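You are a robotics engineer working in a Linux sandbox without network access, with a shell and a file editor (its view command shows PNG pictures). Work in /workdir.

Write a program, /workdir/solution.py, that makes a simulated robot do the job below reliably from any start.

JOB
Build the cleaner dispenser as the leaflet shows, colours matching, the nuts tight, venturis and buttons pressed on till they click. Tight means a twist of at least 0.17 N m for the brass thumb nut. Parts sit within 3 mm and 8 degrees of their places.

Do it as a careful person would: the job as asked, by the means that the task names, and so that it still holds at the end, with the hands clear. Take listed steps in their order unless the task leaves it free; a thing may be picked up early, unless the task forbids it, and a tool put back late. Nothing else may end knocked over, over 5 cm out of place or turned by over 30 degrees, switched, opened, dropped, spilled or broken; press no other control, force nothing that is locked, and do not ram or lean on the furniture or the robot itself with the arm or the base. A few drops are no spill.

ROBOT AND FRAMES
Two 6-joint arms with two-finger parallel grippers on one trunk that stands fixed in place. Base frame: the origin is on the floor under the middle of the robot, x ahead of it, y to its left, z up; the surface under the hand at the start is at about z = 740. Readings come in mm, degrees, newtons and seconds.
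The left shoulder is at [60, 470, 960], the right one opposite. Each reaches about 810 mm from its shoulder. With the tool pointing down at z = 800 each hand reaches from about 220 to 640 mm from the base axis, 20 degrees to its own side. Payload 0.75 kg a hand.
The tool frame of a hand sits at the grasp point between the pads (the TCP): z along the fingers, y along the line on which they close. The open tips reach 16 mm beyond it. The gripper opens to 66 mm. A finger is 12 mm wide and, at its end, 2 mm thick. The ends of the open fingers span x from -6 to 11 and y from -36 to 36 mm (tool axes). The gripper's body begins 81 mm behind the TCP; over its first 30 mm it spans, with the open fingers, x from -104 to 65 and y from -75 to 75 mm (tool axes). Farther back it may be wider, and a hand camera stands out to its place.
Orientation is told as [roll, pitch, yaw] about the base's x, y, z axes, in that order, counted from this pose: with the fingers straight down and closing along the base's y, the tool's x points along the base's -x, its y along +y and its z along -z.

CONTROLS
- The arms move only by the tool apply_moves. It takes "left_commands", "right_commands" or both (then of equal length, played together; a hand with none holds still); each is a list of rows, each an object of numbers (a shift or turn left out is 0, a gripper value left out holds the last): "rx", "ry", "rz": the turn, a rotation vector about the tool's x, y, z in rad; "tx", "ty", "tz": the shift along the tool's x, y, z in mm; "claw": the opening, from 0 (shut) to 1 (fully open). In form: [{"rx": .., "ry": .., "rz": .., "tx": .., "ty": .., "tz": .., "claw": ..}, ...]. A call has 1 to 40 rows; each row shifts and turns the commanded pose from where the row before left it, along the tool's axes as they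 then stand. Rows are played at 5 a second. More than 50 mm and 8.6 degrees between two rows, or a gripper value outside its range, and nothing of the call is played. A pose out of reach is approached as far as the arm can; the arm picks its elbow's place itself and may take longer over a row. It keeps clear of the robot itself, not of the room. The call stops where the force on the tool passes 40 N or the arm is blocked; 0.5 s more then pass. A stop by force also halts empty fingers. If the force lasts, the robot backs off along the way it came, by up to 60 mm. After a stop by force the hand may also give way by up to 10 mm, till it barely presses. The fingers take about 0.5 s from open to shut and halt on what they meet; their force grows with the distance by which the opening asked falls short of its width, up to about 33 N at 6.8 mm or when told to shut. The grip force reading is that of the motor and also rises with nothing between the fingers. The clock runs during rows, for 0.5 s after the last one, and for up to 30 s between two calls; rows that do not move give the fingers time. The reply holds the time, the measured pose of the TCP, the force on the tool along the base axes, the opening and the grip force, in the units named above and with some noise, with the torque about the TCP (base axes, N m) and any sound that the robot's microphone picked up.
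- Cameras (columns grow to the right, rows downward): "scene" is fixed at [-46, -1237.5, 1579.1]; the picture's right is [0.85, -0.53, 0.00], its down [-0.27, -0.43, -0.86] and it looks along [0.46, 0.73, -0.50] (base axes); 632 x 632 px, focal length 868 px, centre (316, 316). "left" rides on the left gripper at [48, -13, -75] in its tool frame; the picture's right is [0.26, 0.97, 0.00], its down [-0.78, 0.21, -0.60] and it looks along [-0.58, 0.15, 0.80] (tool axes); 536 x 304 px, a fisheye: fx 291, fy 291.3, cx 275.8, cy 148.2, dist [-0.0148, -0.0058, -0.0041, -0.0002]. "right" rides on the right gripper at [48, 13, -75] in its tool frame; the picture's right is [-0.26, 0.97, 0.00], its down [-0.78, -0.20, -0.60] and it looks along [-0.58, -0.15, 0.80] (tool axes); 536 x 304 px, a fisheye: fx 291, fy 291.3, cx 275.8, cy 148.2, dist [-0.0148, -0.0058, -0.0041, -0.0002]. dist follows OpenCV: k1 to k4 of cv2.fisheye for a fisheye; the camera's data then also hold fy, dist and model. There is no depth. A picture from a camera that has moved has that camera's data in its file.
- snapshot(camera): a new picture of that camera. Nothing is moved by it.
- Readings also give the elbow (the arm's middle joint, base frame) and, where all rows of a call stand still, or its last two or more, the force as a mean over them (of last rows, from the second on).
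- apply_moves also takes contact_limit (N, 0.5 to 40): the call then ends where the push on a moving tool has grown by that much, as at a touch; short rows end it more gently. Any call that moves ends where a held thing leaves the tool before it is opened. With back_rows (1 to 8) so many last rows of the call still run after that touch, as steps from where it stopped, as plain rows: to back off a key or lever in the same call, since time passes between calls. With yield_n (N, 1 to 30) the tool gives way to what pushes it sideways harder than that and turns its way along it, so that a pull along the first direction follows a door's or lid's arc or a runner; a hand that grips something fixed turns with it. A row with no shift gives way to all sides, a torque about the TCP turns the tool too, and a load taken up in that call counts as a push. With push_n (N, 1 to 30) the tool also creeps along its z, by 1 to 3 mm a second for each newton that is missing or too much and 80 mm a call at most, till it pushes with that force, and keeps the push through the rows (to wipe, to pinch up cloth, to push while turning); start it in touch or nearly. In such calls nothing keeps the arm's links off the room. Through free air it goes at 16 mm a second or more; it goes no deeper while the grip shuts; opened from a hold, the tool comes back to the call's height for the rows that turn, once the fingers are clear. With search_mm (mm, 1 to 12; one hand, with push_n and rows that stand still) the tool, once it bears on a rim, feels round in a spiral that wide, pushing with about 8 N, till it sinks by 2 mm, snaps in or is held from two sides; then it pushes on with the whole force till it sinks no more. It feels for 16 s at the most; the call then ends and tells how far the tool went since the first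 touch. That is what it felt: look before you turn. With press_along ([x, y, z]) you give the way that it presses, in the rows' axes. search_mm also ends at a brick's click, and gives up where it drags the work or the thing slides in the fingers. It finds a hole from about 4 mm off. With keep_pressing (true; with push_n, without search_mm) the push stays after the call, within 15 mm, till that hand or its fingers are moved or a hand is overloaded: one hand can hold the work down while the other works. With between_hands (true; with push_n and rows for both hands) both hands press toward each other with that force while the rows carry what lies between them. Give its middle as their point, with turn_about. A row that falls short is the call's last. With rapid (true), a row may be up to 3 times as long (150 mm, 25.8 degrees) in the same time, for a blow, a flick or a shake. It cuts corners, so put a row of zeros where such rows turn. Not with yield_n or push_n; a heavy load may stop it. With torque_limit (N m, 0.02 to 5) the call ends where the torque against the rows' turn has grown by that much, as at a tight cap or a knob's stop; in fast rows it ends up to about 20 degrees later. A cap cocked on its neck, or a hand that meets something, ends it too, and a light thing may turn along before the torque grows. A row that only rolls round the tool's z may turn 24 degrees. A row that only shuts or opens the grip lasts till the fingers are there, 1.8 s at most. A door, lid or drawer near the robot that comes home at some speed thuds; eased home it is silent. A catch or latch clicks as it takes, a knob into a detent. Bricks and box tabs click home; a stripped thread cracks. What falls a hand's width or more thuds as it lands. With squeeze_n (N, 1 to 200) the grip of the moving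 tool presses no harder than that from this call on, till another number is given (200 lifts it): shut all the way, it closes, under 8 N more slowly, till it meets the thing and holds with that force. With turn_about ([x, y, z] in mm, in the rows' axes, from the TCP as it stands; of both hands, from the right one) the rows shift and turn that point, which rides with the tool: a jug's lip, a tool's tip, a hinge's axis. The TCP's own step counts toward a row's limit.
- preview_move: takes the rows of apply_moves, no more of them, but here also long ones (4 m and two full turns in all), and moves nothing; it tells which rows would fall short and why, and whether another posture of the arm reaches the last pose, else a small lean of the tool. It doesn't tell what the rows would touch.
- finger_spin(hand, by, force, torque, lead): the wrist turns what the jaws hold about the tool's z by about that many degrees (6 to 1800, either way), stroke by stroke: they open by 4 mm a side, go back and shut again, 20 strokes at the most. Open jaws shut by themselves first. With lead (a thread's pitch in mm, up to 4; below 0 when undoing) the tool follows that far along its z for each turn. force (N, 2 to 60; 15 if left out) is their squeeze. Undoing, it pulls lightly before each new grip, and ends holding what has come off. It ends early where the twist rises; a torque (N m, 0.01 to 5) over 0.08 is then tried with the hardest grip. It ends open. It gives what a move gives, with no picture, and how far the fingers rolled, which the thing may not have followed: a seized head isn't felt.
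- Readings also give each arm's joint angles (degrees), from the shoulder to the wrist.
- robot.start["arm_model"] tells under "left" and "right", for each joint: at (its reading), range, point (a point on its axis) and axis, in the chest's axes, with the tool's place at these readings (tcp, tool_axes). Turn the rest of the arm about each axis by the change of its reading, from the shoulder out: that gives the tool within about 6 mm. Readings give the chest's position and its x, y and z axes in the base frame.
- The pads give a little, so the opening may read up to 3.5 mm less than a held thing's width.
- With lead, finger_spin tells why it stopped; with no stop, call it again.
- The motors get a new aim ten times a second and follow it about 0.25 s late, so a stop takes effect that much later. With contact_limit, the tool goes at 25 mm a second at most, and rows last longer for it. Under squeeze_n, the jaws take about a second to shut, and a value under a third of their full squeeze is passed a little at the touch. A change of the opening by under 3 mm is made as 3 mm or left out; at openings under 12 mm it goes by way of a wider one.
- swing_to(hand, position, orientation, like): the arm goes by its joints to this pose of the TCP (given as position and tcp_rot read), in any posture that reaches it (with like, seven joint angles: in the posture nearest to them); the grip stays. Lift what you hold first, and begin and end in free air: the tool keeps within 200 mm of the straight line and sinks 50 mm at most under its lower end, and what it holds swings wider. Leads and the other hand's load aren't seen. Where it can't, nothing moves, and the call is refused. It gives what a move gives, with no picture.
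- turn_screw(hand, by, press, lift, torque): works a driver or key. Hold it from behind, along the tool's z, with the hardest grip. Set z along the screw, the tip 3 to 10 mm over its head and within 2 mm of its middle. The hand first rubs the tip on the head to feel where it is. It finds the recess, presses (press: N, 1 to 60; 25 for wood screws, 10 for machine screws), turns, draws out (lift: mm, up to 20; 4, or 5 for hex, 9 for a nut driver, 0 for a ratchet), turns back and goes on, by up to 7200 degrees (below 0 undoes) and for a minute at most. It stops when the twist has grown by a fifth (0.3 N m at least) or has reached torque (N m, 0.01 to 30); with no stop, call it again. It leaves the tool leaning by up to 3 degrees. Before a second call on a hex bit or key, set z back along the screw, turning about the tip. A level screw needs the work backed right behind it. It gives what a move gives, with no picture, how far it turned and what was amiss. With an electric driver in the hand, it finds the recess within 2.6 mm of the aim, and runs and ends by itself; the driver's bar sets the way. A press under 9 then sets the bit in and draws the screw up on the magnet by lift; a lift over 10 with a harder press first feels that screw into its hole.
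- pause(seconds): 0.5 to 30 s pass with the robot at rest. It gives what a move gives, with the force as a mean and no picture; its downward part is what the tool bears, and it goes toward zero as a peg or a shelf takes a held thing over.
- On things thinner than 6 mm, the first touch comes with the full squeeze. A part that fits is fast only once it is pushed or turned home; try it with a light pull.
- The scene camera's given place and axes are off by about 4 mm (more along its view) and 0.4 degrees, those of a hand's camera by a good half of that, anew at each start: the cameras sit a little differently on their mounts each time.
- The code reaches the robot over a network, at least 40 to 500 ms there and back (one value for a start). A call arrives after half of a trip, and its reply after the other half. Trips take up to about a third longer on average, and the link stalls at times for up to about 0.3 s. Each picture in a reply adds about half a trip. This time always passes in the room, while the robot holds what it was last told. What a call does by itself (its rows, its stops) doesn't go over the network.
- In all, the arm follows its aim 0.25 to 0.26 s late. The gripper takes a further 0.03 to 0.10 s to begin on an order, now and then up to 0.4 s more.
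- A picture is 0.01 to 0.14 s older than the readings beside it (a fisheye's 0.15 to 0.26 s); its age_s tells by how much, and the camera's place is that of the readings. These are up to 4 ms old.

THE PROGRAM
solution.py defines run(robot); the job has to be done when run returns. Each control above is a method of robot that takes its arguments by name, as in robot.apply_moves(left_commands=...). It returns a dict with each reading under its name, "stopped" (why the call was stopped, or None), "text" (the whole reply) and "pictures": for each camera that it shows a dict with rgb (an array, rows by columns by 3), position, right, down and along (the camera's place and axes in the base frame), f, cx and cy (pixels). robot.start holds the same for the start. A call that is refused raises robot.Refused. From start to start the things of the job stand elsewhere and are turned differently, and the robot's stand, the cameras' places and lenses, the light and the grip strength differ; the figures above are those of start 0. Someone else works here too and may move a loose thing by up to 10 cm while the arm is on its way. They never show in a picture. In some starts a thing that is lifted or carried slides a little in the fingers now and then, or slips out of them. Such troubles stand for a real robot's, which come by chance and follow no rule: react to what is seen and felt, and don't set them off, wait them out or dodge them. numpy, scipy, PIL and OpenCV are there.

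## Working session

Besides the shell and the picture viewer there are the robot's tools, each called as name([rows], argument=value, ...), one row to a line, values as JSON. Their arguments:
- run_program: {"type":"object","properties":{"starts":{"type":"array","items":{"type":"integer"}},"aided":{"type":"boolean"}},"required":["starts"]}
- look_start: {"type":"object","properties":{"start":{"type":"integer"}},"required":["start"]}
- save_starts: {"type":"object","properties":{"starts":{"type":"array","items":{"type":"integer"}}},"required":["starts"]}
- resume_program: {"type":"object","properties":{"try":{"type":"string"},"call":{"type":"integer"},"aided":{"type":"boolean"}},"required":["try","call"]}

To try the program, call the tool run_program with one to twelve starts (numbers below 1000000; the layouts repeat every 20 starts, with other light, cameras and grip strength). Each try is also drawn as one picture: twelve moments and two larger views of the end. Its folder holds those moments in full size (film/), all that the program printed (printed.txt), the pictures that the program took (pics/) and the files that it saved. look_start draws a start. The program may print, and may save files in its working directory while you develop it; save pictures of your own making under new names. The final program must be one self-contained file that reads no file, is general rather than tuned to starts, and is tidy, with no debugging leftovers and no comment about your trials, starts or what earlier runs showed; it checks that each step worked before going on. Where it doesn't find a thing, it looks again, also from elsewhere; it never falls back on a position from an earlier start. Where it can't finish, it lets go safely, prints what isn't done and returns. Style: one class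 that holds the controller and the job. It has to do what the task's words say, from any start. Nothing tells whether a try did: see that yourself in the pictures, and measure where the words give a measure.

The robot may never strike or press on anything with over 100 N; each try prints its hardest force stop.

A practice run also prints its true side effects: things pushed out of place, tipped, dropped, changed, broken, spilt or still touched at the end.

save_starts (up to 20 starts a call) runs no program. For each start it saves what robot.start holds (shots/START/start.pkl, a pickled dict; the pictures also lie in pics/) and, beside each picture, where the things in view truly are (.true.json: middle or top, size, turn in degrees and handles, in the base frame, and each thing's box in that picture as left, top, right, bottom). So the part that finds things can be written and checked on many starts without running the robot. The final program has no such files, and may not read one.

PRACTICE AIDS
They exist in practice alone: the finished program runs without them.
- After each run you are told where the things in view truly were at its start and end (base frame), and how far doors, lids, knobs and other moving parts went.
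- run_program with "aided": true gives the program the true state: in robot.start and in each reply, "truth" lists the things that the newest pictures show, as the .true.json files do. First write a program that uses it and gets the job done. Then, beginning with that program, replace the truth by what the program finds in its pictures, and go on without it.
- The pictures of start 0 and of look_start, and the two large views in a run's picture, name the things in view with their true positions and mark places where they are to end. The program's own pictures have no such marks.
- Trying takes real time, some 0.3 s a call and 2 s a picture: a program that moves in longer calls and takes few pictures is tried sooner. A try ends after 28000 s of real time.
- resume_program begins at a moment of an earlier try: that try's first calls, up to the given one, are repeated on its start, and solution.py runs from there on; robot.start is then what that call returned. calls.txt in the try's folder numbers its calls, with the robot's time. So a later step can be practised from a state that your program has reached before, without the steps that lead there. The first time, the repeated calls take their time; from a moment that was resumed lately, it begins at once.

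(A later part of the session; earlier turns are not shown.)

```bash
cd /workdir; cat src/e_core.py src/f_sense.py
```

```text
class Assembler:
    """Drives both arms, keeps track of the parts and builds the dispenser."""

    def __init__(self, robot):
        self.robot = robot
        self.arms = [make_arm(robot.start, hand, 24 * k) for k, hand in enumerate(("left", "right"))]
        self.left, self.right = self.arms
        self.things = make_things(2 * len(ARM_DOUBT))
        self.chassis, self.rack, self.cover = self.things[:3]
        self.doubt = np.diag(np.r_[ARM_DOUBT, ARM_DOUBT, np.zeros(6 * len(self.things))] ** 2)
        self.heard = ""
        self.upset = False
        self.take_readings(robot.start)

    # ------------------------------------------------------------ moving

    def call(self, control, **arguments):
        try:
            reply = getattr(self.robot, control)(**arguments)
        except self.robot.Refused as refusal:
            raise RuntimeError(f"{control} was refused: {refusal}") from refusal
        self.heard += reply["text"]
        self.take_readings(reply)
        return reply

    def take_readings(self, reply):
        for arm in self.arms:
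            if arm.hand + "_position" in reply:
                near = np.radians(reply[arm.hand + "_joint angles"])[JOINTS]
                self.note_angles(arm, solve_angles(arm, read_pose(reply, arm.hand), near))
                arm.opening, arm.torque = reply[arm.hand + "_gripper_width"], reply[arm.hand + "_torque"]

    def note_angles(self, arm, angles):
        """What was learnt about the arm's play holds less, the farther the arm has gone since."""
        kept = np.exp(-max(0.0, np.linalg.norm((angles - arm.angles) * [1, 0.6, 0.4, 0.5, 0.5, 0.4]) - 0.002) / 0.5)
        play = np.arange(len(self.doubt))[arm.slot:][PLAY]
        self.doubt[play] *= kept
        self.doubt[:, play] *= kept
        self.doubt[play, play] += (1 - kept ** 2) * ARM_DOUBT[PLAY] ** 2
        arm.play, arm.angles = twist_pose(kept * pose_twist(arm.play)), angles

    def tool(self, arm):
        """Where the tool truly is."""
        return arm.stand @ links(arm, arm.angles + arm.offsets)[0] @ arm.play

    def angles_for(self, arm, tool, near):
        goal = drawn_in(arm, inverse(arm.stand) @ tool @ inverse(arm.play))
        return solve_angles(arm, goal, near + arm.offsets) - arm.offsets

    def swing(self, arm, aim, wait=True):
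        """Gives the joints an aim outright, which is more exact than rows are."""
        frame = links(arm, aim)[0]
        angles = Rotation.from_matrix(frame[:3, :3] @ FINGERS_DOWN).as_euler("xyz", degrees=True)
        try:
            stopped = self.call("swing_to", hand=arm.hand, position=frame[:3, 3].tolist(), orientation=angles.tolist(),
                                like=np.insert(np.degrees(aim), 2, 0).tolist())["stopped"]
        except RuntimeError:
            return self.play_aims(arm, [aim], rest=3)
        if wait:
            self.call("pause", seconds=0.5)
        arm.aim = arm.angles if stopped else aim
        return stopped

    def play_aims(self, arm, aims, rest=1, opening=None, **options):
        """Plays joint aims as rows. Tells why the call stopped, or None."""
        rows = rows_for(arm, aims, rest)
        if opening is not None:
            rows[0]["claw"] = float(np.clip(opening / FULL_OPENING, 0, 1))
        for first in range(0, len(rows), 40):
            reply = self.call("apply_moves", **{arm.hand + "_commands": rows[first:first + 40]}, **options)
            if reply["stopped"] or "out of reach" in reply["text"]:
                arm.aim = arm.angles
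                return reply["stopped"] or "out of reach"
        arm.aim = aims[-1] if aims else arm.aim
        return None

    def play_together(self, parts):
        """Plays joint aims for several arms at once."""
        rows = {arm.hand + "_commands": rows_for(arm, aims, 8) for arm, aims in parts}
        count = min(map(len, rows.values()))
        reply = self.call("apply_moves", **{name: own[:count] for name, own in rows.items()})
        stopped = reply["stopped"] or "out of reach" in reply["text"]
        for arm, aims in parts:
            arm.aim = arm.angles if stopped else aims[-1]
        return stopped

    def glide(self, arm, *waypoints, step=30.0, force=(0, 0, 0), **options):
        """Takes the tool through true poses, leading each joint by its sag, its friction and the force to exert."""
        corners, angles, aims = (self.tool(arm),) + waypoints, arm.angles, []
        paths = [between(start, end, step, 7.0) for start, end in zip(corners, corners[1:])]
        paths[-1][-1:] = between(([corners[-2]] + paths[-1])[-2], corners[-1], step / 3, 2.5)
        for path in paths:
            steps = [angles]
            for tool in path:
                steps.append(self.angles_for(arm, tool, steps[-1]))
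            for k, angles in enumerate(steps):
                sense = sense_of(steps[min(k + 2, len(path))] - steps[max(0, min(k - 1, len(path) - 3))])
                aims.append(aim_for(arm, angles, sense, force) if k else aim_for(arm, angles, 0.7 * sense))
        return self.play_aims(arm, aims, **options)

    def settle(self, arm, goal, learning=0.0):
        """Goes a short way to a true pose; in free air, the lag of the joints is learnt from what is missed."""
        before, angles = arm.angles, self.angles_for(arm, goal, arm.angles)
        stopped = self.swing(arm, aim_for(arm, angles, sense_of(angles - before)))
        if not stopped and np.abs(angles - arm.angles).max() < np.radians(3):
            slid = np.sign(arm.angles - before) * (np.abs(arm.angles - before) > LEAST_STEP)
            lead = arm.aim - aim_for(arm, arm.angles, slid)
            unexplained = learning * (lead - np.clip(lead, -arm.friction, arm.friction) * (slid == 0))
            arm.lag = arm.lag + 0.9 * unexplained
            arm.friction = np.clip(arm.friction + 0.1 * unexplained * slid, 0.6 * FRICTION, 1.6 * FRICTION)
        return stopped

    def miss(self, arm, goal, at):
        return carry(goal, at) - carry(self.tool(arm), at)

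    def lead_in(self, arm, goal, at):
        """The pose from which every joint slides to the goal."""
        angles = self.angles_for(arm, raised(arm, goal, 10, at), upright_angles(arm, goal)) + np.radians([0.4, 0, 0, 0.45, 0, 0.6])
        return arm.stand @ links(arm, angles + arm.offsets)[0] @ arm.play

    def align(self, arm, goal, at, within):
        """Comes down to a pose again and again, till a point of the tool is where it should be."""
        for attempt in range(6):
            start = self.lead_in(arm, goal, at)
            if np.linalg.norm(self.miss(arm, start, at)) > 16:
                self.insist(self.glide(arm, start))
            else:
                angles = self.angles_for(arm, start, arm.angles)
                self.insist(self.swing(arm, aim_for(arm, angles, sense_of(angles - arm.angles)), wait=False))
            self.insist(self.settle(arm, goal, learning=0.5))
            if np.linalg.norm(self.miss(arm, goal, at) * [1, 1, 0.5]) <= within * (1 + 0.15 * attempt):
                break

    def relax(self, arm):
        """Takes all push off the tool."""
        self.swing(arm, aim_for(arm, arm.angles, 0))

    def set_fingers(self, arm, opening, **options):
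        return self.play_aims(arm, [], rest=4, opening=opening, **options)

    # ------------------------------------------------------------ keeping track

    def known(self):
        return [thing for thing in self.things if thing.frame is not None]

    def place_of(self, thing):
        """The pose of a thing, or of the tool of an arm, in the base frame."""
        if thing is None:
            return np.eye(4)
        return self.tool(thing) if hasattr(thing, "hand") else self.place_of(thing.holder) @ thing.frame

    def slopes_of(self, thing):
        """How a thing or a tool moves in the base frame with each of the unknowns."""
        slopes = np.zeros((6, len(self.doubt)))
        if thing is None:
            return slopes
        own = slopes[:, thing.slot:]
        if hasattr(thing, "hand"):
            _, axes, points = links(thing, thing.angles + thing.offsets)
            own[:, OFFSETS] = np.vstack([np.cross(points, axes).T, axes.T])
            own[:, STAND], own[:, PLAY] = adjoint(shift(*thing.shoulder)), adjoint(self.tool(thing))
            return slopes
        own[:, :6] = adjoint(self.place_of(thing.holder) @ shift(*thing.frame[:3, 3]))
        return slopes + self.slopes_of(thing.holder)

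    def camera(self, arm):
        return self.tool(arm) @ arm.mount

    def put_down(self, thing, holder, frame, spread, about=None):
        """Notes where a thing is on its holder, and how unsure that is (mm and degrees, about a point)."""
        thing.holder, thing.frame = holder, frame
        own = slice(thing.slot, thing.slot + 6)
        lever = adjoint(shift(*(np.zeros(3) if about is None else about - frame[:3, 3])))
        self.doubt[own] = self.doubt[:, own] = 0
        self.doubt[own, own] = lever @ variances(spread) @ lever.T

    def lose(self, thing):
        if thing.frame is not None:
            thing.last, thing.holder, thing.frame = self.place_of(thing)[:3, 3], None, None

    def loosen(self, thing, spread):
        own = slice(thing.slot, thing.slot + 6)
        self.doubt[own, own] += variances(spread)

    def correct(self, change):
        for arm in self.arms:
            own = change[arm.slot:]
            arm.offsets = arm.offsets + own[OFFSETS]
            arm.stand = shift(*arm.shoulder) @ twist_pose(own[STAND]) @ shift(*-arm.shoulder) @ arm.stand
            arm.mount, arm.play = arm.mount @ twist_pose(own[MOUNT]), arm.play @ twist_pose(own[PLAY])
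        for thing in self.known():
            own = change[thing.slot:]
            thing.frame = pose(turn(own[3:6]) @ thing.frame[:3, :3], thing.frame[:3, 3] + own[:3])

    def absorb(self, slopes, prior, result, keep_doubt=False):
        """Takes a fitted outline into the estimate of the arms and the things."""
        shared = self.doubt @ slopes.T
        self.correct(shared @ np.linalg.solve(prior, result.twist))
        if not keep_doubt:
            self.doubt -= shared @ np.linalg.solve(np.eye(6) + result.information @ prior, result.information) @ shared.T
            self.doubt = (self.doubt + self.doubt.T) / 2

    # ------------------------------------------------------------ looking

    def look(self, arm):
        """A picture of the hand's camera, its fingers masked and its colours balanced on the table's."""
        view = make_view(self.call("snapshot", camera=arm.hand)["pictures"][arm.hand])
        view.arm, view.hidden = arm, finger_mask(view, inverse(arm.mount), arm.opening)
        pixels = np.mgrid[8:view.size[0] - 8:12, 8:view.size[1] - 8:12].reshape(2, -1).T.astype(float)
        ground = self.on_level(view, pixels, TABLE)
        bare = is_shown(view, pixels) & (render(view, self.bodies(view), pixels, UP)[1] < 0) & on_table(ground)
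        if bare.sum() > 40:
            arm.balance = np.median(tone(colours_at(view.rgb, pixels[bare])), 0) - tone(np.array(COLOURS["table"]))
        view.balance = arm.balance
        view.paints = paints_in(view)
        return view

    def on_level(self, view, pixels, height):
        """Where the sight lines of pixels meet a level plane."""
        camera = self.camera(view.arm)
        lines = sight_lines(view, pixels) @ camera[:3, :3].T
        return camera[:3, 3] + lines * (camera[2, 3] - height) / np.maximum(-lines[..., 2:], 1e-3)

    def bodies(self, view):
        from_base = inverse(self.camera(view.arm))
        return [(thing.solid, from_base @ self.place_of(thing)) for thing in self.known()]

    def sight_slopes(self, view, thing):
        """How a thing moves before the camera with each of the unknowns."""
        slopes = adjoint(inverse(self.camera(view.arm))) @ (self.slopes_of(thing) - self.slopes_of(view.arm))
        slopes[:, view.arm.slot:][:, MOUNT] -= np.eye(6)
        return slopes

    def match(self, view, thing):
        """Fits a thing's outline in a picture, near where it is thought to be."""
        number = [other is thing for other in self.known()].index(True)
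        bodies, slopes = self.bodies(view), self.sight_slopes(view, thing)
        lever = adjoint(bodies[number][1] @ shift(*thing.solid.middle))
        prior = slopes @ self.doubt @ slopes.T + lever @ variances(PICTURE_NOISE) @ lever.T
        group = [number] + [k for k, other in enumerate(self.known()) if other.holder is thing and other.fitted]
        result = fit(view, bodies, group, self.camera(view.arm)[2, :3], prior)
        if result is None or result.surprise > 40:
            return None
        result.slopes, result.prior = slopes, prior
        result.moved = np.linalg.norm(np.linalg.solve(lever, result.twist) * [1, 1, 1, 200, 200, 200])
        return result

    def measure(self, view, thing, least=0.4, support=9):
        """Learns from a thing's outline in a picture. Gives the fit, or None if it was not seen."""
        if thing is self.cover:
            least += 0.13  # its long edges fit anywhere along it
        for first in (True, False):
            result = self.match(view, thing)
            if result is None or result.quality < least or result.support < support:
                return None
            again = first and result.moved > 6
            self.absorb(result.slopes, result.prior, result, keep_doubt=again)
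            if not again:
                return result

    def remeasure(self, view, thing, spread):
        """Measures a thing that may have shifted by about so much; it is taken to have only where that fits better."""
        stayed, doubt = self.match(view, thing), self.doubt.copy()
        self.loosen(thing, spread)
        shifted = self.match(view, thing)
        if shifted is None or shifted.quality < (1.15 * stayed.quality + 0.02 if stayed else 0.4):
            self.doubt = doubt
        return self.measure(view, thing)

    def measure_fingers(self, view):
        """Learns from the fingers' outline how the camera sits on the hand."""
        arm, hidden = view.arm, view.hidden
        slopes = np.zeros((6, len(self.doubt)))
        slopes[:, arm.slot:][:, MOUNT] = -np.eye(6)
        prior = slopes @ self.doubt @ slopes.T + variances([0.1] * 3 + [0.03] * 3)
        view.hidden = np.zeros_like(hidden)
        result = fit_outline(view, lambda move: finger_edges(view, move @ inverse(arm.mount), arm.opening), prior)
        if result is not None and result.quality > 0.4:
            self.absorb(slopes, prior, result)
        view.hidden = finger_mask(view, inverse(arm.mount), arm.opening)
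        return result

    # ------------------------------------------------------------ finding

    def spot_chassis(self, view):
        """Tries the chassis on each pair of its coloured labels or rings."""
        marks = {colour: [middle for _, middle in blobs_in(view.paints[colour] & ~view.hidden, 15)] for _, colour, _ in CHANNELS}
        from_base, guesses = inverse(self.camera(view.arm)), []
        for (start, first, _), (end, second, _) in combinations(CHANNELS, 2):
            for ends, (row, height) in product(product(marks[first], marks[second]), ((LABEL_ROW, PLATE_TOP), (VALVE_ROW, VALVE_TOP))):
                a, b = self.on_level(view, np.array(ends), TABLE + height)
                if abs(np.linalg.norm(b - a) / (end - start) - 1) < 0.2 and on_table(a):
                    frame = standing(*(a + b)[:2] / 2, heading(b - a)) @ shift(-(start + end) / 2, -row, 0)
                    mask = (silhouette(view, self.chassis.solid, from_base @ frame) > 0) & ~view.hidden
                    guesses.append(((mask & view.paints["steel"]).sum() / (mask.sum() + 1000), frame))
        before = self.chassis.frame, self.doubt.copy()
        for _, frame in sorted(guesses, key=lambda guess: -guess[0])[:3]:
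            self.put_down(self.chassis, None, frame, [15, 15, 0.1, 0.05, 0.05, 5])
            if self.measure(view, self.chassis, 0.55, 80):
                return True
        self.chassis.frame, self.doubt = before
        return False

    def find_chassis(self, arm):
        """Finds the chassis afresh, looking first where it last was."""
        near = (530, 0, TABLE) if self.chassis.frame is None else carry(self.chassis.frame, [0, -20, 0])
        for point, angles in [(near, (0, 0, 0)), (near, (10, 30, 0)), (near, (10, -30, 0))] + list(self.survey_spots(arm)):
            view = self.look_at(arm, point, 320, *angles)
            self.measure_fingers(view)
            if self.spot_chassis(view):
                return
        raise RuntimeError("the chassis is not to be seen")

    def covered(self, view, things, paint=None):
        from_base = inverse(self.camera(view.arm))
        return sum((silhouette(view, thing.solid, from_base @ self.place_of(thing), paint) for thing in things),
                   np.zeros(view.hidden.shape)) > 0

    def is_near(self, view, frame):
        return np.linalg.norm((frame - self.camera(view.arm))[:3, 3]) < 430

    def share_in_sight(self, view, thing, frame):
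        return is_shown(view, project(view, carry(inverse(self.camera(view.arm)) @ frame, thing.solid.skin)), 0).mean()

    def lay_on_blob(self, view, thing, rest, blob, middle, unsure):
        """The pose in which a resting thing's silhouette best fills a patch of its colour, and how well (0 to 1)."""
        from_base = inverse(self.camera(view.arm))
        centre = carry(rest, thing.solid.middle)

        def lay(pixel, yaw):
            frame = standing(*self.on_level(view, pixel, TABLE + centre[2])[:2], yaw) @ shift(-centre[0], -centre[1], 0) @ rest
            return frame, silhouette(view, thing.solid, from_base @ frame)

        frame, mask = lay(middle, 45)
        if not (0.3 < blob.sum() / (mask.sum() + 1) < 3 and on_table(frame[:3, 3]) and self.is_near(view, frame)):
            return None, 0.0
        evidence = np.where(blob, 1, np.where(unsure, 0, -1)).astype(np.float32)
        period = 180 if thing.kind in ("cover", "rack") else 360
        yaws = [0] if thing.kind in ROUND_KINDS and abs(rest[2, 2]) > 0.5 else np.arange(0, period, period / 24)
        for step in (period / 72, period / 216, 0):
            tries = [best_overlap(evidence, lay(middle, yaw)[1]) + (yaw,) for yaw in yaws]
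            move, _, yaw = max(tries, key=lambda one: one[1])
            middle, yaws = middle + move, [yaw] if len(yaws) == 1 else yaw + step * np.arange(-1, 2)
        frame, mask = lay(middle, yaw)
        shown = (mask > 0) & (blob | ~unsure)
        whole = min(1.0, self.share_in_sight(view, thing, frame) / 0.8, shown.sum() / (0.6 * mask.sum() + 1))
        return frame, whole * (shown & blob).sum() / (shown | blob).sum()

    def spot_parts(self, view, tumbled):
        """Looks for the missing things in the patches of their colours that nothing known accounts for."""
        for colour in dict.fromkeys(thing.colour for thing in self.things[1:] if thing.frame is None):
            paint, known = paint_of(colour), self.known()
            taken = view.hidden | grown(self.covered(view, known, paint), 3)
            unsure = taken | self.covered(view, known) | sum(view.paints[name] for name in [*HUES, colour]).astype(bool)
            rivals = {thing.kind: thing for thing in self.things[1:]
                      if thing.colour == colour or paint_of(thing.colour) == paint != "plain"}.values()
            brink = grown(np.pad(view.hidden[1:-1, 1:-1], 1, constant_values=True), 2)
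            for blob, middle in blobs_in(view.paints[colour] & ~taken, 40):
                guesses = [self.lay_on_blob(view, thing, shift(0, 0, 3 * (thing.kind == "tip")), blob, middle, unsure) + (thing,)
                           for thing in rivals if thing.kind not in ROUND_KINDS or not (blob & brink).any()]
                if tumbled and all(overlap < 0.8 for _, overlap, _ in guesses):
                    guesses += [self.lay_on_blob(view, thing, rest, blob, middle, unsure) + (thing,)
                                for _, _, thing in guesses for rest in TUMBLED.get(thing.kind, [])]
                guesses = [(self.outline_quality(view, thing, frame) * overlap * (1.15 if frame[2, 2] > 0.5 else 1), frame, thing)
                           for frame, overlap, thing in guesses if overlap > 0.55]
                if guesses:
                    _, frame, like = max(guesses, key=lambda guess: guess[0])
                    self.adopt(view, like.kind, paint, frame)

    def outline_quality(self, view, thing, frame):
        seen = inverse(self.camera(view.arm)) @ frame
        lever = adjoint(inverse(self.camera(view.arm)) @ shift(*carry(frame, thing.solid.middle)))
        prior = lever @ variances(table_spread(thing, frame)) @ lever.T
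        result = fit(view, [(thing.solid, seen)] + self.bodies(view), [0], self.camera(view.arm)[2, :3], prior)
        return result.quality if result else 0.0

    def adopt(self, view, kind, paint, frame):
        """Takes what was seen for a missing thing of its kind; the rack is known by the tips in it."""
        if kind == "rack":
            around = grown(silhouette(view, self.rack.solid, inverse(self.camera(view.arm)) @ frame), 4)
            if not any((view.paints[tip] & around).sum() > 20 for _, _, tip in CHANNELS):
                return
        for thing in self.things:
            if thing.frame is None and thing.kind == kind and paint_of(thing.colour) == paint:
                self.put_down(thing, None, frame, table_spread(thing, frame), carry(frame, thing.solid.middle))
                if not self.measure(view, thing, 0.5):
                    thing.frame = None
                return

    def share_shown(self, view, thing):
        """The share of a thing's place in a picture that has its colour; not a number if too little of it is in sight."""
        others = [other for other in self.known() if other is not thing and other is not thing.holder and other.kind != "rack"]
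        due = self.covered(view, [thing])
        free = due & ~view.hidden & ~self.covered(view, [] if thing.holder is view.arm else others)
        return view.paints[thing.colour][free].mean() if free.sum() > max(50, 0.4 * due.sum()) else np.nan

    def review(self, view, *measured, needed=False):
        """Forgets the loose things that are gone, measures the given ones and looks for those that are missing."""
        for thing in self.known():
            if thing.holder is None and thing is not self.chassis and self.is_near(view, thing.frame):
                if self.share_in_sight(view, thing, thing.frame) > 0.7 and self.share_shown(view, thing) < 0.2:
                    self.lose(thing)
        for thing in measured:
            if thing.frame is not None and not self.measure(view, thing) and needed:
                self.lose(thing)
        self.spot_parts(view, self.upset)

    def look_at(self, arm, point, distance, *angles):
        self.travel(arm, viewpoint(arm, np.asarray(point, float), distance, *angles), None if arm.held else FULL_OPENING)
        return self.look(arm)

    def survey_spots(self, arm):
        """Points of an arm's side of the table to look at, and how to turn the hand; later rounds look from elsewhere."""
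        spots = [(420, 170), (580, 200), (640, 330), (470, 330)] if arm.side > 0 else [(400, -270), (560, -270), (640, -420), (480, -440)]
        for angles in ((0, 0, 0), (15, 35, 0), (15, -35, 0)):
            for x, y in spots + [(330, 0), (520, 0), (280, 250 * arm.side)] * any(angles):
                yield (x, y, TABLE), angles

    def calibrate(self, arm, views):
        """Learns from the chassis and the fingers how an arm and its camera truly stand."""
        self.take_turn(arm)
        for distance, tilt, swerve, spin in views:
            view = self.look_at(arm, carry(self.chassis.frame, 20 * UP), distance, tilt, swerve * arm.side, spin)
            self.measure_fingers(view)
            if not self.measure(view, self.chassis, 0.5, 60) and not self.spot_chassis(view):
                self.find_chassis(arm)

    def survey(self, arm, wanted, at_least=0):
        """Looks over an arm's side of the table till the wanted things are found."""
        for number, (point, angles) in enumerate(self.survey_spots(arm)):
            if number >= at_least and all(thing.frame is not None for thing in wanted):
                return
            self.upset |= number > 10
            self.review(self.look_at(arm, point, 280, *angles), *[thing for thing in self.known() if thing.holder is None])
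```

```bash
cd /workdir; cat src/g_plan.py src/h_handle.py
```

```text
    # ------------------------------------------------------------ planning

    def obstacles(self, without=()):
        return [obstacle(thing.solid, self.place_of(thing)) for thing in self.known()
                if not hasattr(thing.holder, "hand") and not any(thing is other for other in without)]

    def gaps(self, tool, opening, obstacles, load=None):
        """How near the hand, with its load, comes to the table and to each obstacle."""
        gaps, from_base = [lowest_point(tool, opening) - TABLE], inverse(tool)
        for points, middle, extent in obstacles:
            if np.linalg.norm(middle - tool[:3, 3]) < extent + 170:
                points = carry(from_base, points)
                gaps.append(hand_gap(points, opening))
                if load is not None:
                    gaps.append(box_gap(carry(inverse(load.frame), points), load.solid))
        return np.array(gaps)

    def pose_cost(self, arm, tool, width, obstacles):
        """How awkward and how tight a pose is for gripping or letting go."""
        cost = strain(arm, tool)
        if cost < np.inf:
            gaps = self.gaps(tool, room_for(width), obstacles)
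            cost += np.inf if gaps.min() < 0.4 else (np.maximum(6 - gaps, 0) ** 2).sum() / 5
        return cost

    def best_release(self, arm, thing, frame, goal, width, obstacles):
        """The cost and the turn with which a thing, held like this, is best put in a place."""
        return min(((self.pose_cost(arm, place @ inverse(frame), width, obstacles), place) for place in alike(thing, goal)),
                   key=lambda option: option[0])

    def choose_grasp(self, arm, thing, goal, suits=None, without=(), here=None):
        """The best grasp for taking a thing to a goal, or None."""
        here = self.place_of(thing) if here is None else here
        later = self.obstacles([thing, *without])
        now, releases, best = later + [obstacle(thing.solid, here)], {}, None
        for number, grasp in enumerate(grasps_of(thing.kind, here)):
            if suits and not suits(arm, thing, grasp):
                continue
            if strain(arm, here @ grasp.frame) + grasp.cost >= (best.cost if best else np.inf):
                continue
            key = grasp.tilt if thing.kind in ROUND_KINDS else number
            if key not in releases:
                releases[key] = self.best_release(arm, thing, inverse(grasp.frame), goal, grasp.width, later)[0]
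            grasp.cost += releases[key] + self.pose_cost(arm, here @ grasp.frame, grasp.width, now)
            if grasp.cost < (best.cost if best else np.inf):
                best = grasp
        return best

    def choose_roll(self, arm, thing, here):
        """The best grasp for rolling a tumbled part toward upright where it lies, with the pose that it ends in; or None."""
        later = self.obstacles([thing])
        now, best = later + [obstacle(thing.solid, here)], None
        for grasp in cross_grasps(thing.kind, here):
            axes = turn((here @ grasp.frame)[:3, 1] * np.radians(-ROLL) * np.sign(grasp.tilt)) @ here[:3, :3]
            grasp.end = resting(thing.solid, axes, grasp.point, carry(here, grasp.point))
            grasp.cost = self.pose_cost(arm, grasp.end @ grasp.frame, grasp.width, later)
            if grasp.cost < np.inf and grasp.end[2, 2] > here[2, 2] + 0.5:
                grasp.cost += self.pose_cost(arm, here @ grasp.frame, grasp.width, now)
                if grasp.cost < (best.cost if best else np.inf):
                    best = grasp
        return best

    def free_places(self, thing, rest, avoid=()):
        """Handy poses on the table for a thing that rests like this, clear of the others and of some points; the best first."""
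        turns = [about_z(-90)] if is_upright(rest) else [about_z(degrees) @ rest[:3, :3] for degrees in range(0, 360, 30)]
        poses = [resting(thing.solid, axes, thing.solid.middle, np.zeros(2)) for axes in turns]
        outline = np.vstack([carry(frame, thing.solid.skin) for frame in poses])[::7 * len(poses), :2]
        points = np.vstack([points for points, _, _ in self.obstacles([thing])] + [np.reshape(avoid, (-1, 3))])
        spots = np.mgrid[290:640:15, -600:420:15].reshape(2, -1).T
        room = cKDTree(points[:, :2]).query(spots[:, None] + outline, distance_upper_bound=60)[0].min(1)
        away = np.linalg.norm(spots - self.arm_for(thing).shoulder[:2], axis=1)
        cost = np.linalg.norm(spots - self.place_of(thing)[:2, 3], axis=1) / 6 - np.minimum(room, 45)
        cost[(room < 18) | (away < 380) | (away > REACH - 20)] = np.inf
        while cost.min() < np.inf:
            spot = spots[cost.argmin()]
            cost[np.linalg.norm(spots - spot, axis=1) < 40] = np.inf
            yield from (shift(*spot, 0) @ frame for frame in poses)
    # ------------------------------------------------------------ handling

    def insist(self, stopped):
        if stopped:
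            raise RuntimeError(stopped)

    def persist(self, step, *arguments):
        """Does a step, taking it up again after each setback, and keeping farther from the arms' limits where they were met."""
        margin = 0.0
        for tries_left in range(7, -1, -1):
            self.left.margin = self.right.margin = margin
            try:
                return step(*arguments)
            except RuntimeError as setback:
                print(f"setback: {setback}")
                margin += 5 * ("out of reach" in str(setback))
                self.recover()
                if not tries_left:
                    raise

    def recover(self):
        """Notes what has slipped from the fingers and lifts the hands off the work."""
        self.call("pause", seconds=0.5)
        for arm in self.arms:
            if arm.held and arm.opening < 3:
                self.lose(arm.held)
                arm.held, self.upset = None, True
            tool = self.tool(arm)
            if tool[2, 3] < TABLE + 110:
                self.glide(arm, shift(0, 0, 25) @ tool, step=15)

    def travel(self, arm, goal, opening=None):
        """Goes up, across and down to a pose, only as high as the things on the way ask for."""
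        start, obstacles, load = self.tool(arm), self.obstacles(), arm.held
        width = max(arm.opening, opening or 0)
        angles = self.angles_for(arm, goal, upright_angles(arm, goal))
        corners = [start, goal]
        if abs(angles[5] - arm.angles[5]) > np.radians(120):
            corners.insert(1, links(arm, (angles + arm.angles) / 2 + arm.offsets)[0])
        for level in range(25, 130, 20) if load else (115,):
            raised_corners = []
            for tool in corners:
                low = min(lowest_point(tool, width), carry(tool @ load.frame, load.solid.skin)[:, 2].min() if load else np.inf)
                raised_corners.append(shift(0, 0, max(0.0, TABLE + level - low)) @ tool)
            path = [tool for ends in zip(raised_corners, raised_corners[1:]) for tool in between(*ends, 15, 6)]
            if all(self.gaps(tool, width, obstacles, load).min() > 14 for tool in path):
                break
        waypoints = [tool for tool in raised_corners if not any(np.allclose(tool, end) for end in (start, goal))]
        self.insist(self.glide(arm, *waypoints, goal, rest=2, opening=opening))

    def approach(self, arm, goal, at, opening=None):
        """Travels to a pose in free air, and learns there how the joints lag."""
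        self.travel(arm, self.lead_in(arm, goal, at), opening)
        self.insist(self.settle(arm, goal, learning=0.85))

    def park(self, arm):
        self.travel(arm, arm.parked, FULL_OPENING)

    def arm_for(self, thing):
        return self.left if thing.kind in LEFT_HAND_KINDS else self.right

    def take_turn(self, arm):
        """Sends the other arm out of the way."""
        other = self.arms[arm is self.left]
        if np.linalg.norm(self.miss(other, other.parked, PAD)) > 40:
            self.park(other)

    def seek(self, thing):
        """Looks for a missing thing around where it last was, and then all over the table."""
        arm = self.arm_for(thing) if thing.last is None else self.arms[bool(thing.last[1] < 0)]
        for distance, angles in ((230, (0, 0, 0)), (320, (10, 30, 0)), (320, (10, -30, 0))):
            if thing.frame is None and thing.last is not None:
                self.take_turn(arm)
                self.review(self.look_at(arm, np.r_[thing.last[:2], TABLE], distance, *angles))
        for looker in (arm, self.arms[arm is self.left]):
            if thing.frame is None:
                self.take_turn(looker)
                self.survey(looker, [thing])
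        if thing.frame is None:
            for other in self.known():
                if other.holder is None and paint_of(other.colour) == paint_of(thing.colour) != "plain":
                    self.lose(other)
            raise RuntimeError(f"a {thing.kind} is not to be found")

    def pick(self, arm, thing, grasp):
        """Takes a thing after a last look at it."""
        expected = self.place_of(thing)
        self.approach(arm, hover_over(expected @ grasp.frame), PAD, room_for(grasp.width))
        self.loosen(thing, table_spread(thing, expected) * np.array([0.5, 0.5, 0, 0.5, 0.5, 0.4]))
        self.review(self.look(arm), thing, needed=True)
        if thing.frame is None or np.linalg.norm(pose_twist(inverse(expected) @ self.place_of(thing)) * [1, 1, 1, 50, 50, 50]) > 12:
            raise RuntimeError(f"the {thing.kind} is not where it was")
        self.align(arm, self.place_of(thing) @ grasp.frame, PAD, 1.5)
        frame = inverse(self.tool(arm)) @ self.place_of(thing)
        self.set_fingers(arm, 0)
        if not -4.5 < arm.opening - grasp.width < 2:
            self.set_fingers(arm, room_for(grasp.width))
            self.lose(thing)
            raise RuntimeError(f"the fingers did not close on the {thing.kind}")
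        point = carry(frame, grasp.point)
        across = frame[:3, :3] @ grasp.frame[:3, 1] if grasp.flat else unit([0, 1, 0] - frame[1, 2] * frame[:3, 2])
        axes = turn(np.cross(across, [0, 1, 0])) @ frame[:3, :3]
        arm.held, arm.grasp = thing, grasp
        spin = 2.5 if thing.kind not in ROUND_KINDS and not grasp.flat else 0.4
        self.put_down(thing, arm, pose(axes, point * [1, 0, 1] - axes @ grasp.point), [0.8, 0.25, 0.8, spin, 2, spin], point)

    def let_go(self, arm, holder, frame, spread):
        """Opens the fingers, notes where the thing should now be and lifts the hand off it."""
        thing, arm.held = arm.held, None
        self.put_down(thing, holder, frame, spread, carry(frame, thing.solid.middle))
        self.set_fingers(arm, room_for(arm.grasp.width))
        self.lift_off(arm)

    def lift_off(self, arm):
        tool = self.tool(arm)
        self.glide(arm, shift(0, 0, 12) @ tool, hover_over(tool), step=15, rest=2)

    def inspect(self, arm):
        """Looks at how the held thing sits, which may have slid."""
        view = self.look(arm)
        seen = self.remeasure(view, arm.held, [3, 0.3, 3, 1, 8, 1 if arm.grasp.flat else 6])
        return view, seen or self.remeasure(view, arm.held, [6, 0.5, 6, 3, 20, 10])

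    def set_down(self, arm, place):
        """Puts the held thing on the table."""
        thing = arm.held
        place = self.best_release(arm, thing, thing.frame, place, arm.grasp.width, self.obstacles())[1]
        self.travel(arm, shift(0, 0, 22) @ place @ inverse(thing.frame))
        self.inspect(arm)
        goal = shift(0, 0, -0.5) @ place @ inverse(thing.frame)
        self.insist(self.glide(arm, self.lead_in(arm, goal, PAD)))
        self.settle(arm, goal)
        frame = levelled(self.place_of(thing))
        self.let_go(arm, None, frame, table_spread(thing, frame))
        if place[2, 2] < 0.999:
            self.lose(thing)
        else:
            self.review(self.look(arm), thing)

    def lay_down(self, arm):
        """Frees a hand of what it holds."""
        thing, obstacles = arm.held, self.obstacles()
        self.take_turn(arm)
        for rest in (np.eye(4), self.place_of(thing)):
            for place in self.free_places(thing, rest):
                if self.best_release(arm, thing, thing.frame, place, arm.grasp.width, obstacles)[0] < np.inf:
                    return self.set_down(arm, place)
        raise RuntimeError(f"no place for the {thing.kind}")

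    def shift_part(self, arm, thing, grasp, place):
        self.take_turn(arm)
        self.pick(arm, thing, grasp)
        self.set_down(arm, place)

    def move_aside(self, thing, avoid=(), handy=lambda place: True):
        """Sets a thing on a free and handy place, clear of some points; if it is hemmed in, a neighbour instead."""
        for mover in [thing] + self.in_the_way(carry(self.place_of(thing), thing.solid.skin), 25, thing):
            places = self.free_places(mover, mover.frame, avoid)
            places, usual = list(islice(filter(handy, places) if mover is thing else places, 15)), self.arm_for(mover)
            for arm, place in product((usual, self.arms[usual is self.left]), places):
                grasp = self.choose_grasp(arm, mover, place)
                if grasp:
                    return self.shift_part(arm, mover, grasp, place)
        self.lose(thing)
        raise RuntimeError(f"no way to move the {thing.kind}")

    def make_handy(self, thing, goal):
        """Brings a part that can't be taken to its goal as it lies one step nearer to that."""
        arm, here = self.arm_for(thing), self.place_of(thing)
        if is_upright(here):
            return self.move_aside(thing)
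        if thing.kind == "tip":
            return self.move_aside(thing, handy=lambda place: self.choose_grasp(arm, thing, goal, suits_fitting, here=place))
        grasp = self.choose_roll(arm, thing, here)
        if grasp:
            return self.shift_part(arm, thing, grasp, grasp.end)
        self.move_aside(thing, handy=lambda place: self.choose_roll(arm, thing, place))
```

```bash
cd /workdir; cat src/i_job.py src/j_fit.py
```

```text
    # ------------------------------------------------------------ making room

    def loose_parts(self):
        return [thing for thing in self.known() if thing.holder is None and thing.kind not in ("chassis", "rack")]

    def in_the_way(self, zone, margin, mover):
        tree = cKDTree(zone)
        return [thing for thing in self.loose_parts()
                if thing is not mover and tree.query(carry(thing.frame, thing.solid.skin))[0].min() < margin]

    def clear_way(self, zone, margin, mover):
        """Puts aside whatever stands near the points that a thing, or a hand, is to pass."""
        for arm in self.arms:
            if arm.held:
                self.lay_down(arm)
        for _ in self.things:
            for thing in self.things:
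                if thing is not self.rack:
                    self.seek(thing)
            blockers = self.in_the_way(zone, margin, mover)
            if not blockers:
                return
            self.move_aside(min(blockers, key=lambda blocker: blocker.frame[0, 3]), zone)
        raise RuntimeError(f"no room for the {mover.kind}")

    def draw_chassis_near(self):
        """Drags the chassis, stretch by stretch, to where both arms reach it from above."""
        chassis, goal = self.chassis, standing(*BUILD_PLACE, -90)
        for attempt in range(7):
            if slide_between(chassis.frame, goal) < 5 + 2 * attempt:
                return
            stop, holds = self.plan_drag(goal)
            hands = np.vstack([carry(grasp.frame, HAND_SKIN) for _, grasp in holds])
            self.clear_way(np.vstack([swept(chassis.solid.skin, chassis.frame, goal),
                                      swept(hands[hands[:, 2] < 85], chassis.frame, stop)]), 16, chassis)
            self.take_turn(holds[0][0])
            try:
                self.drag_chassis([(arm, self.grip_chassis(arm, grasp)) for arm, grasp in holds], stop)
            finally:
                self.release_chassis([arm for arm, _ in holds])
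        raise RuntimeError("the chassis does not come to its place")

    def plan_drag(self, goal):
        """The next stop on the chassis's way, and its holds: both hands on the posts, or else one on the middle valve."""
        for arms, longest in ((self.arms, 165), (self.arms, 100), ([self.right], 70), ([self.left], 70)):
            stop = partway(self.chassis.frame, goal, 1 / np.ceil(slide_between(self.chassis.frame, goal) / longest))
            suits = on_own_post if len(arms) == 2 else on_valve
            grasps = [self.choose_grasp(arm, self.chassis, stop, suits, self.loose_parts()) for arm in arms]
            if None not in grasps:
                return stop, list(zip(arms, grasps))
        raise RuntimeError("no way to take the chassis")

    def grip_chassis(self, arm, grasp):
        """Gives the pose of the tool on the chassis, once the fingers have closed."""
        chassis = self.chassis
        self.approach(arm, shift(0, 0, 15) @ hover_over(chassis.frame @ grasp.frame), PAD, room_for(grasp.width))
        self.insist(not self.remeasure(self.look(arm), chassis, [6, 6, 0, 0, 0, 2]) and "the chassis is not where it was")
        self.align(arm, chassis.frame @ grasp.frame @ shift(-2, 0, 0), PAD, 1.5)
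        self.set_fingers(arm, 0)
        self.insist(abs(arm.opening - grasp.width) > 3 and "the fingers did not close on the chassis")
        return inverse(chassis.frame) @ self.tool(arm)

    def release_chassis(self, arms):
        for arm in arms:
            self.relax(arm)
            self.set_fingers(arm, room_for(max(arm.opening, POST_WIDTH)))
        for arm in arms:
            self.lift_off(arm)
        self.take_turn(arms[0])
        self.find_chassis(arms[0])

    def drag_chassis(self, grips, goal):
        """Pulls, harder and harder, till the chassis has come as far as a goal."""
        way = unit(np.ravel([((goal - self.chassis.frame) @ grip)[:3, 3] for _, grip in grips]))
        for force in DRAGGING_FORCES:
            stopped = self.play_together([(arm, self.dragging_aims(arm, grip, goal, force / len(grips))) for arm, grip in grips])
            posts = [carry(self.tool(arm) @ inverse(grip), [x, VALVE_ROW, 0]) for (arm, grip), x in zip((grips[0], grips[-1]), STUDS)]
            self.chassis.frame = standing(*np.mean(posts, 0)[:2], heading(posts[1] - posts[0])) @ shift(0, -VALVE_ROW, 0)
            if stopped or np.ravel([((goal - self.chassis.frame) @ grip)[:3, 3] for _, grip in grips]) @ way < 6:
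                return

    def dragging_aims(self, arm, grip, goal, force):
        way, angles, aims = ((goal - self.chassis.frame) @ grip)[:3, 3], arm.angles, []
        pull = force * way / max(np.linalg.norm(way), 8)
        for share in np.linspace(0, 1, 3 + int(slide_between(self.chassis.frame, goal) / 10))[1:]:
            before, angles = angles, self.angles_for(arm, partway(self.chassis.frame, goal, share) @ grip, angles)
            aims.append(aim_for(arm, angles, sense_of(angles - before), pull))
        return aims

    def draw_cover_near(self):
        """Draws the cover in till it can be taken from above."""
        arm, cover = self.right, self.cover
        for _ in range(6):
            self.lose(cover)
            self.seek(cover)
            inward = (arm.shoulder - cover.frame[:3, 3]) * [1, 1, 0]
            away = np.linalg.norm(inward)
            if away < REACH - 8:
                return self.clear_way(carry(cover.frame, cover.solid.skin), 12, cover)
            across = cover.frame[:3, 1] * np.sign(cover.frame[:3, 1] @ inward)
            hooked = away < HOOKING_REACH - arm.margin and angle_between(across, inward) < 45
            pull = (away - REACH + 20) * across if hooked else 55 * unit(inward)
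            self.clear_way(swept(cover.solid.skin, cover.frame, shift(*pull) @ cover.frame), 18 if hooked else 30, cover)
            self.take_turn(arm)
            self.rake(arm, cover, pull, hooked)
        raise RuntimeError("the cover does not come within reach")

    def rake(self, arm, thing, pull, hooked=False):
        """Slides a thing over the table, with the open fingers hooked behind it or the shut ones pressed on its top."""
        def touch(share, tilt):
            middle, radius = carry(thing.frame, thing.solid.middle), thing.solid.high[1]
            if hooked:
                point = middle - 2.5 * UP - (radius + 8 * (not share) + 10 * np.tan(np.radians(tilt + 11))) * unit(pull)
            else:
                point = middle + (middle[2] - TABLE) * UP + 12 * (thing is self.cover) * unit(pull)
            return pose(leaning(heading(-pull), tilt), point + share * pull) @ shift(*-FINGER_HEEL)

        first, last = (min(range(8, 61, 2), key=lambda tilt: strain(arm, touch(share, tilt))) for share in (0, 1))
        self.insist(strain(arm, touch(0, first)) == np.inf and f"the {thing.kind} is too far away")
        self.approach(arm, raised(arm, touch(0, first), 30, FINGER_HEEL), FINGER_HEEL, FULL_OPENING * hooked)
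        self.loosen(thing, [1.5, 1.5, 0, 0, 0, 1])
        self.review(self.look(arm), thing, needed=True)
        self.insist(thing.frame is None and f"the {thing.kind} is not where it was")
        self.align(arm, shift(0, 0, 0 if hooked else 3) @ touch(0, first), FINGER_HEEL, 2.5)
        path = [touch(share, first + share * (last - first)) for share in np.linspace(0, 1, 5)]
        self.glide(arm, *path, step=10, rest=3, force=(not hooked) * RAKING_FORCE * (0.4 * unit(pull) - UP))
        self.glide(arm, shift(*25 * UP - 8 * unit(pull)) @ self.tool(arm), step=10)
        thing.frame = shift(*pull) @ thing.frame

    def get_ready(self):
        for arm in self.arms:
            self.relax(arm)
            self.park(arm)
        self.find_chassis(self.left)
        for arm in self.arms:
            self.calibrate(arm, CALIBRATION_VIEWS)
            self.survey(arm, [thing for thing in self.things if self.arm_for(thing) is arm], 3)

    # ------------------------------------------------------------ fitting

    def off_seat(self, thing, seat):
        """Where a thing is, counted from its seat on the chassis."""
        return inverse(self.chassis.frame @ seat) @ self.place_of(thing)

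    def over_seat(self, arm, seat, height):
        """The pose of the tool with the held thing so high over its seat."""
        thing = arm.held
        level = min(height, SEATS["cover"][1] - 4 - seat[2, 3] if thing is self.cover else 0)
        return raised(arm, self.chassis.frame @ seat @ shift(0, 0, level) @ inverse(thing.frame), height - level, thing.frame[:3, 3])

    def check_chassis(self, view):
        if not self.remeasure(view, self.chassis, [6, 6, 0, 0, 0, 2]):
            self.find_chassis(view.arm)
            raise RuntimeError("the chassis has moved")

    def height_over(self, arm, seat):
        return self.off_seat(arm.held, seat)[2, 3]

    def feel_in(self, arm):
        """Lets the held thing, which bears on a rim, feel around for its opening."""
        self.play_aims(arm, [], rest=3, push_n=8, search_mm=4, press_along=(-self.tool(arm)[2, :3]).tolist())
        self.relax(arm)

    def offer(self, arm, seat):
        """Lets the held thing down till it has entered its place. Gives the seat, turned to suit."""
        thing = arm.held
        entry = SEATS[thing.kind][1] - seat[2, 3]
        seat = inverse(self.chassis.frame) @ self.best_release(
            arm, thing, thing.frame, self.chassis.frame @ seat, arm.grasp.width, self.obstacles())[1]
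        self.approach(arm, self.over_seat(arm, seat, entry + 9), thing.frame[:3, 3])
        for attempt, (x, y) in enumerate(TRIAL_SHIFTS):
            view, seen = self.inspect(arm)
            self.insist(not seen and not self.share_shown(view, thing) > 0.75 and f"the {thing.kind} is not to be seen in the fingers")
            self.check_chassis(view)
            trial = shift(x, y, 0) @ shift(*ENTRY_SHIFTS.get(thing.kind, (0, 0)), 0) @ seat
            self.align(arm, self.over_seat(arm, trial, entry + 3), thing.frame[:3, 3], 0.7)
            self.insist(self.settle(arm, self.over_seat(arm, trial, entry - 6)))
            if self.height_over(arm, seat) > entry - 2.5 and (attempt or thing.kind == "venturi"):
                self.feel_in(arm)
            if self.height_over(arm, seat) < entry - 2.5:
                return seat
            self.glide(arm, shift(0, 0, 10) @ self.tool(arm), step=6)
        raise RuntimeError(f"the {thing.kind} does not enter its place")

    def lower(self, arm, seat):
        """Lets the held thing down to its seat in short steps, feeling its way where it catches."""
        catches = 0
        while catches < 4:
            goal = max(self.height_over(arm, seat) - 9, -1.5)
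            self.insist(self.settle(arm, self.over_seat(arm, seat, goal)))
            height = self.height_over(arm, seat)
            if goal == -1.5 and height < (6 if arm.held.kind in PRESS_POINTS else 2.3):
                return
            if height > goal + 3.5:
                catches += 1
                self.feel_in(arm)
        raise RuntimeError(f"the {arm.held.kind} does not go down")

    def press_home(self, arm):
        """Presses down, harder and harder, till it clicks."""
        angles = arm.angles
        for force in PRESSING_FORCES[:3] if arm.held else PRESSING_FORCES:
            if self.has_clicked() or self.swing(arm, pressing_aim(arm, angles, force)):
                break

    def press_on_top(self, thing):
        """Presses on a part with the fingertips of the handier arm."""
        height, opening, azimuths = PRESS_POINTS[thing.kind]
        obstacles = self.obstacles([thing])

        def touch(azimuth, tilt, above):
            return levelled(self.place_of(thing), self.place_of(thing)[2, 3] + height + above) @ pose(leaning(azimuth, tilt), [0, 0, 0]) @ shift(*-FINGERTIP)

        cost, arm, way = min(((self.pose_cost(arm, touch(*way, 0), opening - 13, obstacles) + way[1] / 2, arm, way)
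                              for arm in self.arms for way in product(azimuths, range(0, 25, 4))), key=lambda option: option[0])
        if cost == np.inf:
            raise RuntimeError(f"no way to press the {thing.kind}")
        self.take_turn(arm)
        self.approach(arm, raised(arm, touch(*way, 0), 25, FINGERTIP), FINGERTIP, opening)
        view = self.look(arm)
        self.check_chassis(view)
        self.measure(view, thing)
        self.align(arm, raised(arm, touch(*way, 0), 14, FINGERTIP), FINGERTIP, 1.0)
        self.insist(self.settle(arm, raised(arm, touch(*way, 0), -3, FINGERTIP)))
        self.press_home(arm)
        self.relax(arm)
        self.lift_off(arm)

    def has_clicked(self):
        return any(word in line for line in self.heard.splitlines() if line.startswith("heard") for word in ("snap", "click"))

    def leave_seated(self, arm, seat):
        """Lets go of a thing on its seat and looks whether it sits there."""
        thing = arm.held
        self.relax(arm)
        self.let_go(arm, self.chassis, seat, [0.7, 0.7, 0.5, 1, 1, 0.1 if thing.kind in ROUND_KINDS else 1])
        thing.solid = make_solid(pieces_of("seated piston" if thing.kind == "piston" else thing.kind, thing.colour))
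        for swerve in (None, 35, -35):
            view = self.look(arm) if swerve is None else self.look_at(arm, carry(self.chassis.frame, seat[:3, 3]), 150, 5, swerve)
            self.measure(view, self.chassis)
            seen = self.share_shown(view, thing) > 0.6 if thing.kind == "piston" else self.remeasure(view, thing, [2, 2, 5, 6, 6, 0])
            off = self.off_seat(thing, seat)
            thing.seated = bool(seen) and np.linalg.norm(off[:3, 3]) < 2.5 and angle_between(off[:3, 2], UP) < 6
            if thing.seated:
                return
        thing.solid = make_solid(pieces_of(thing.kind, thing.colour))
        if not self.remeasure(view, thing, [5, 5, 12, 12, 12, 5]):
            self.lose(thing)
            self.upset = True
        raise RuntimeError(f"the {thing.kind} does not sit in its place")

    def fetch(self, arm, parts, seat):
        """Takes up the handiest of some parts, or the one that lies amiss on the chassis; if none is handy, one is set nearer first."""
        if parts[0] is self.cover and self.cover.holder is None:
            self.draw_cover_near()
        for _ in range(7):
            for thing in parts:
                self.seek(thing)
            near = [thing for thing in parts if thing.holder is self.chassis] or parts
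            options = [(thing, self.choose_grasp(arm, thing, self.chassis.frame @ seat, suits_fitting)) for thing in near]
            thing, grasp = min(options, key=lambda option: (option[1].cost if option[1] else np.inf, self.place_of(option[0])[0, 3]))
            if grasp:
                self.take_turn(arm)
                return self.pick(arm, thing, grasp)
            self.make_handy(thing, self.chassis.frame @ seat)
        raise RuntimeError(f"no way to take the {thing.kind}")

    def seat_for(self, kind, x):
        if kind == "tip":
            venturi = min((thing for thing in self.things if thing.kind == "venturi"), key=lambda thing: abs(thing.frame[0, 3] - x))
            return shift(*carry(venturi.frame, [0, 0, 32])[:2], SEATS[kind][0])
        return shift(x, VENTURI_ROW if kind == "venturi" else VALVE_ROW, SEATS[kind][0] + THREAD_LENGTH * (kind == "nut"))

    def seat_part(self, parts, seat):
        """Brings one of some like parts to its seat."""
        arm = self.arm_for(parts[0])
        if arm.held and arm.held.kind != "tip":
            self.lay_down(arm)
        if not arm.held:
            self.fetch(arm, parts, seat)
        self.heard = ""
        seat = self.offer(arm, seat)
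        self.lower(arm, seat)
        if arm.held.kind in PRESS_POINTS and arm.grasp.tilt < 10:
            self.press_home(arm)
        self.leave_seated(arm, seat)

    def install(self, kind, colour, x):
        """One step of the leaflet."""
        parts = [thing for thing in self.things if (thing.kind, thing.colour) == (kind, colour) and not thing.fitted]
        if not any(thing.seated for thing in parts):
            self.seat_part(parts, self.seat_for(kind, x))
        thing = max(parts, key=lambda thing: thing.seated)
        if kind in PRESS_POINTS and not self.has_clicked():
            self.press_on_top(thing)
            self.insist(not self.has_clicked() and f"the {kind} has not clicked")
        if kind == "nut":
            self.tighten(thing)
        thing.fitted = True
```

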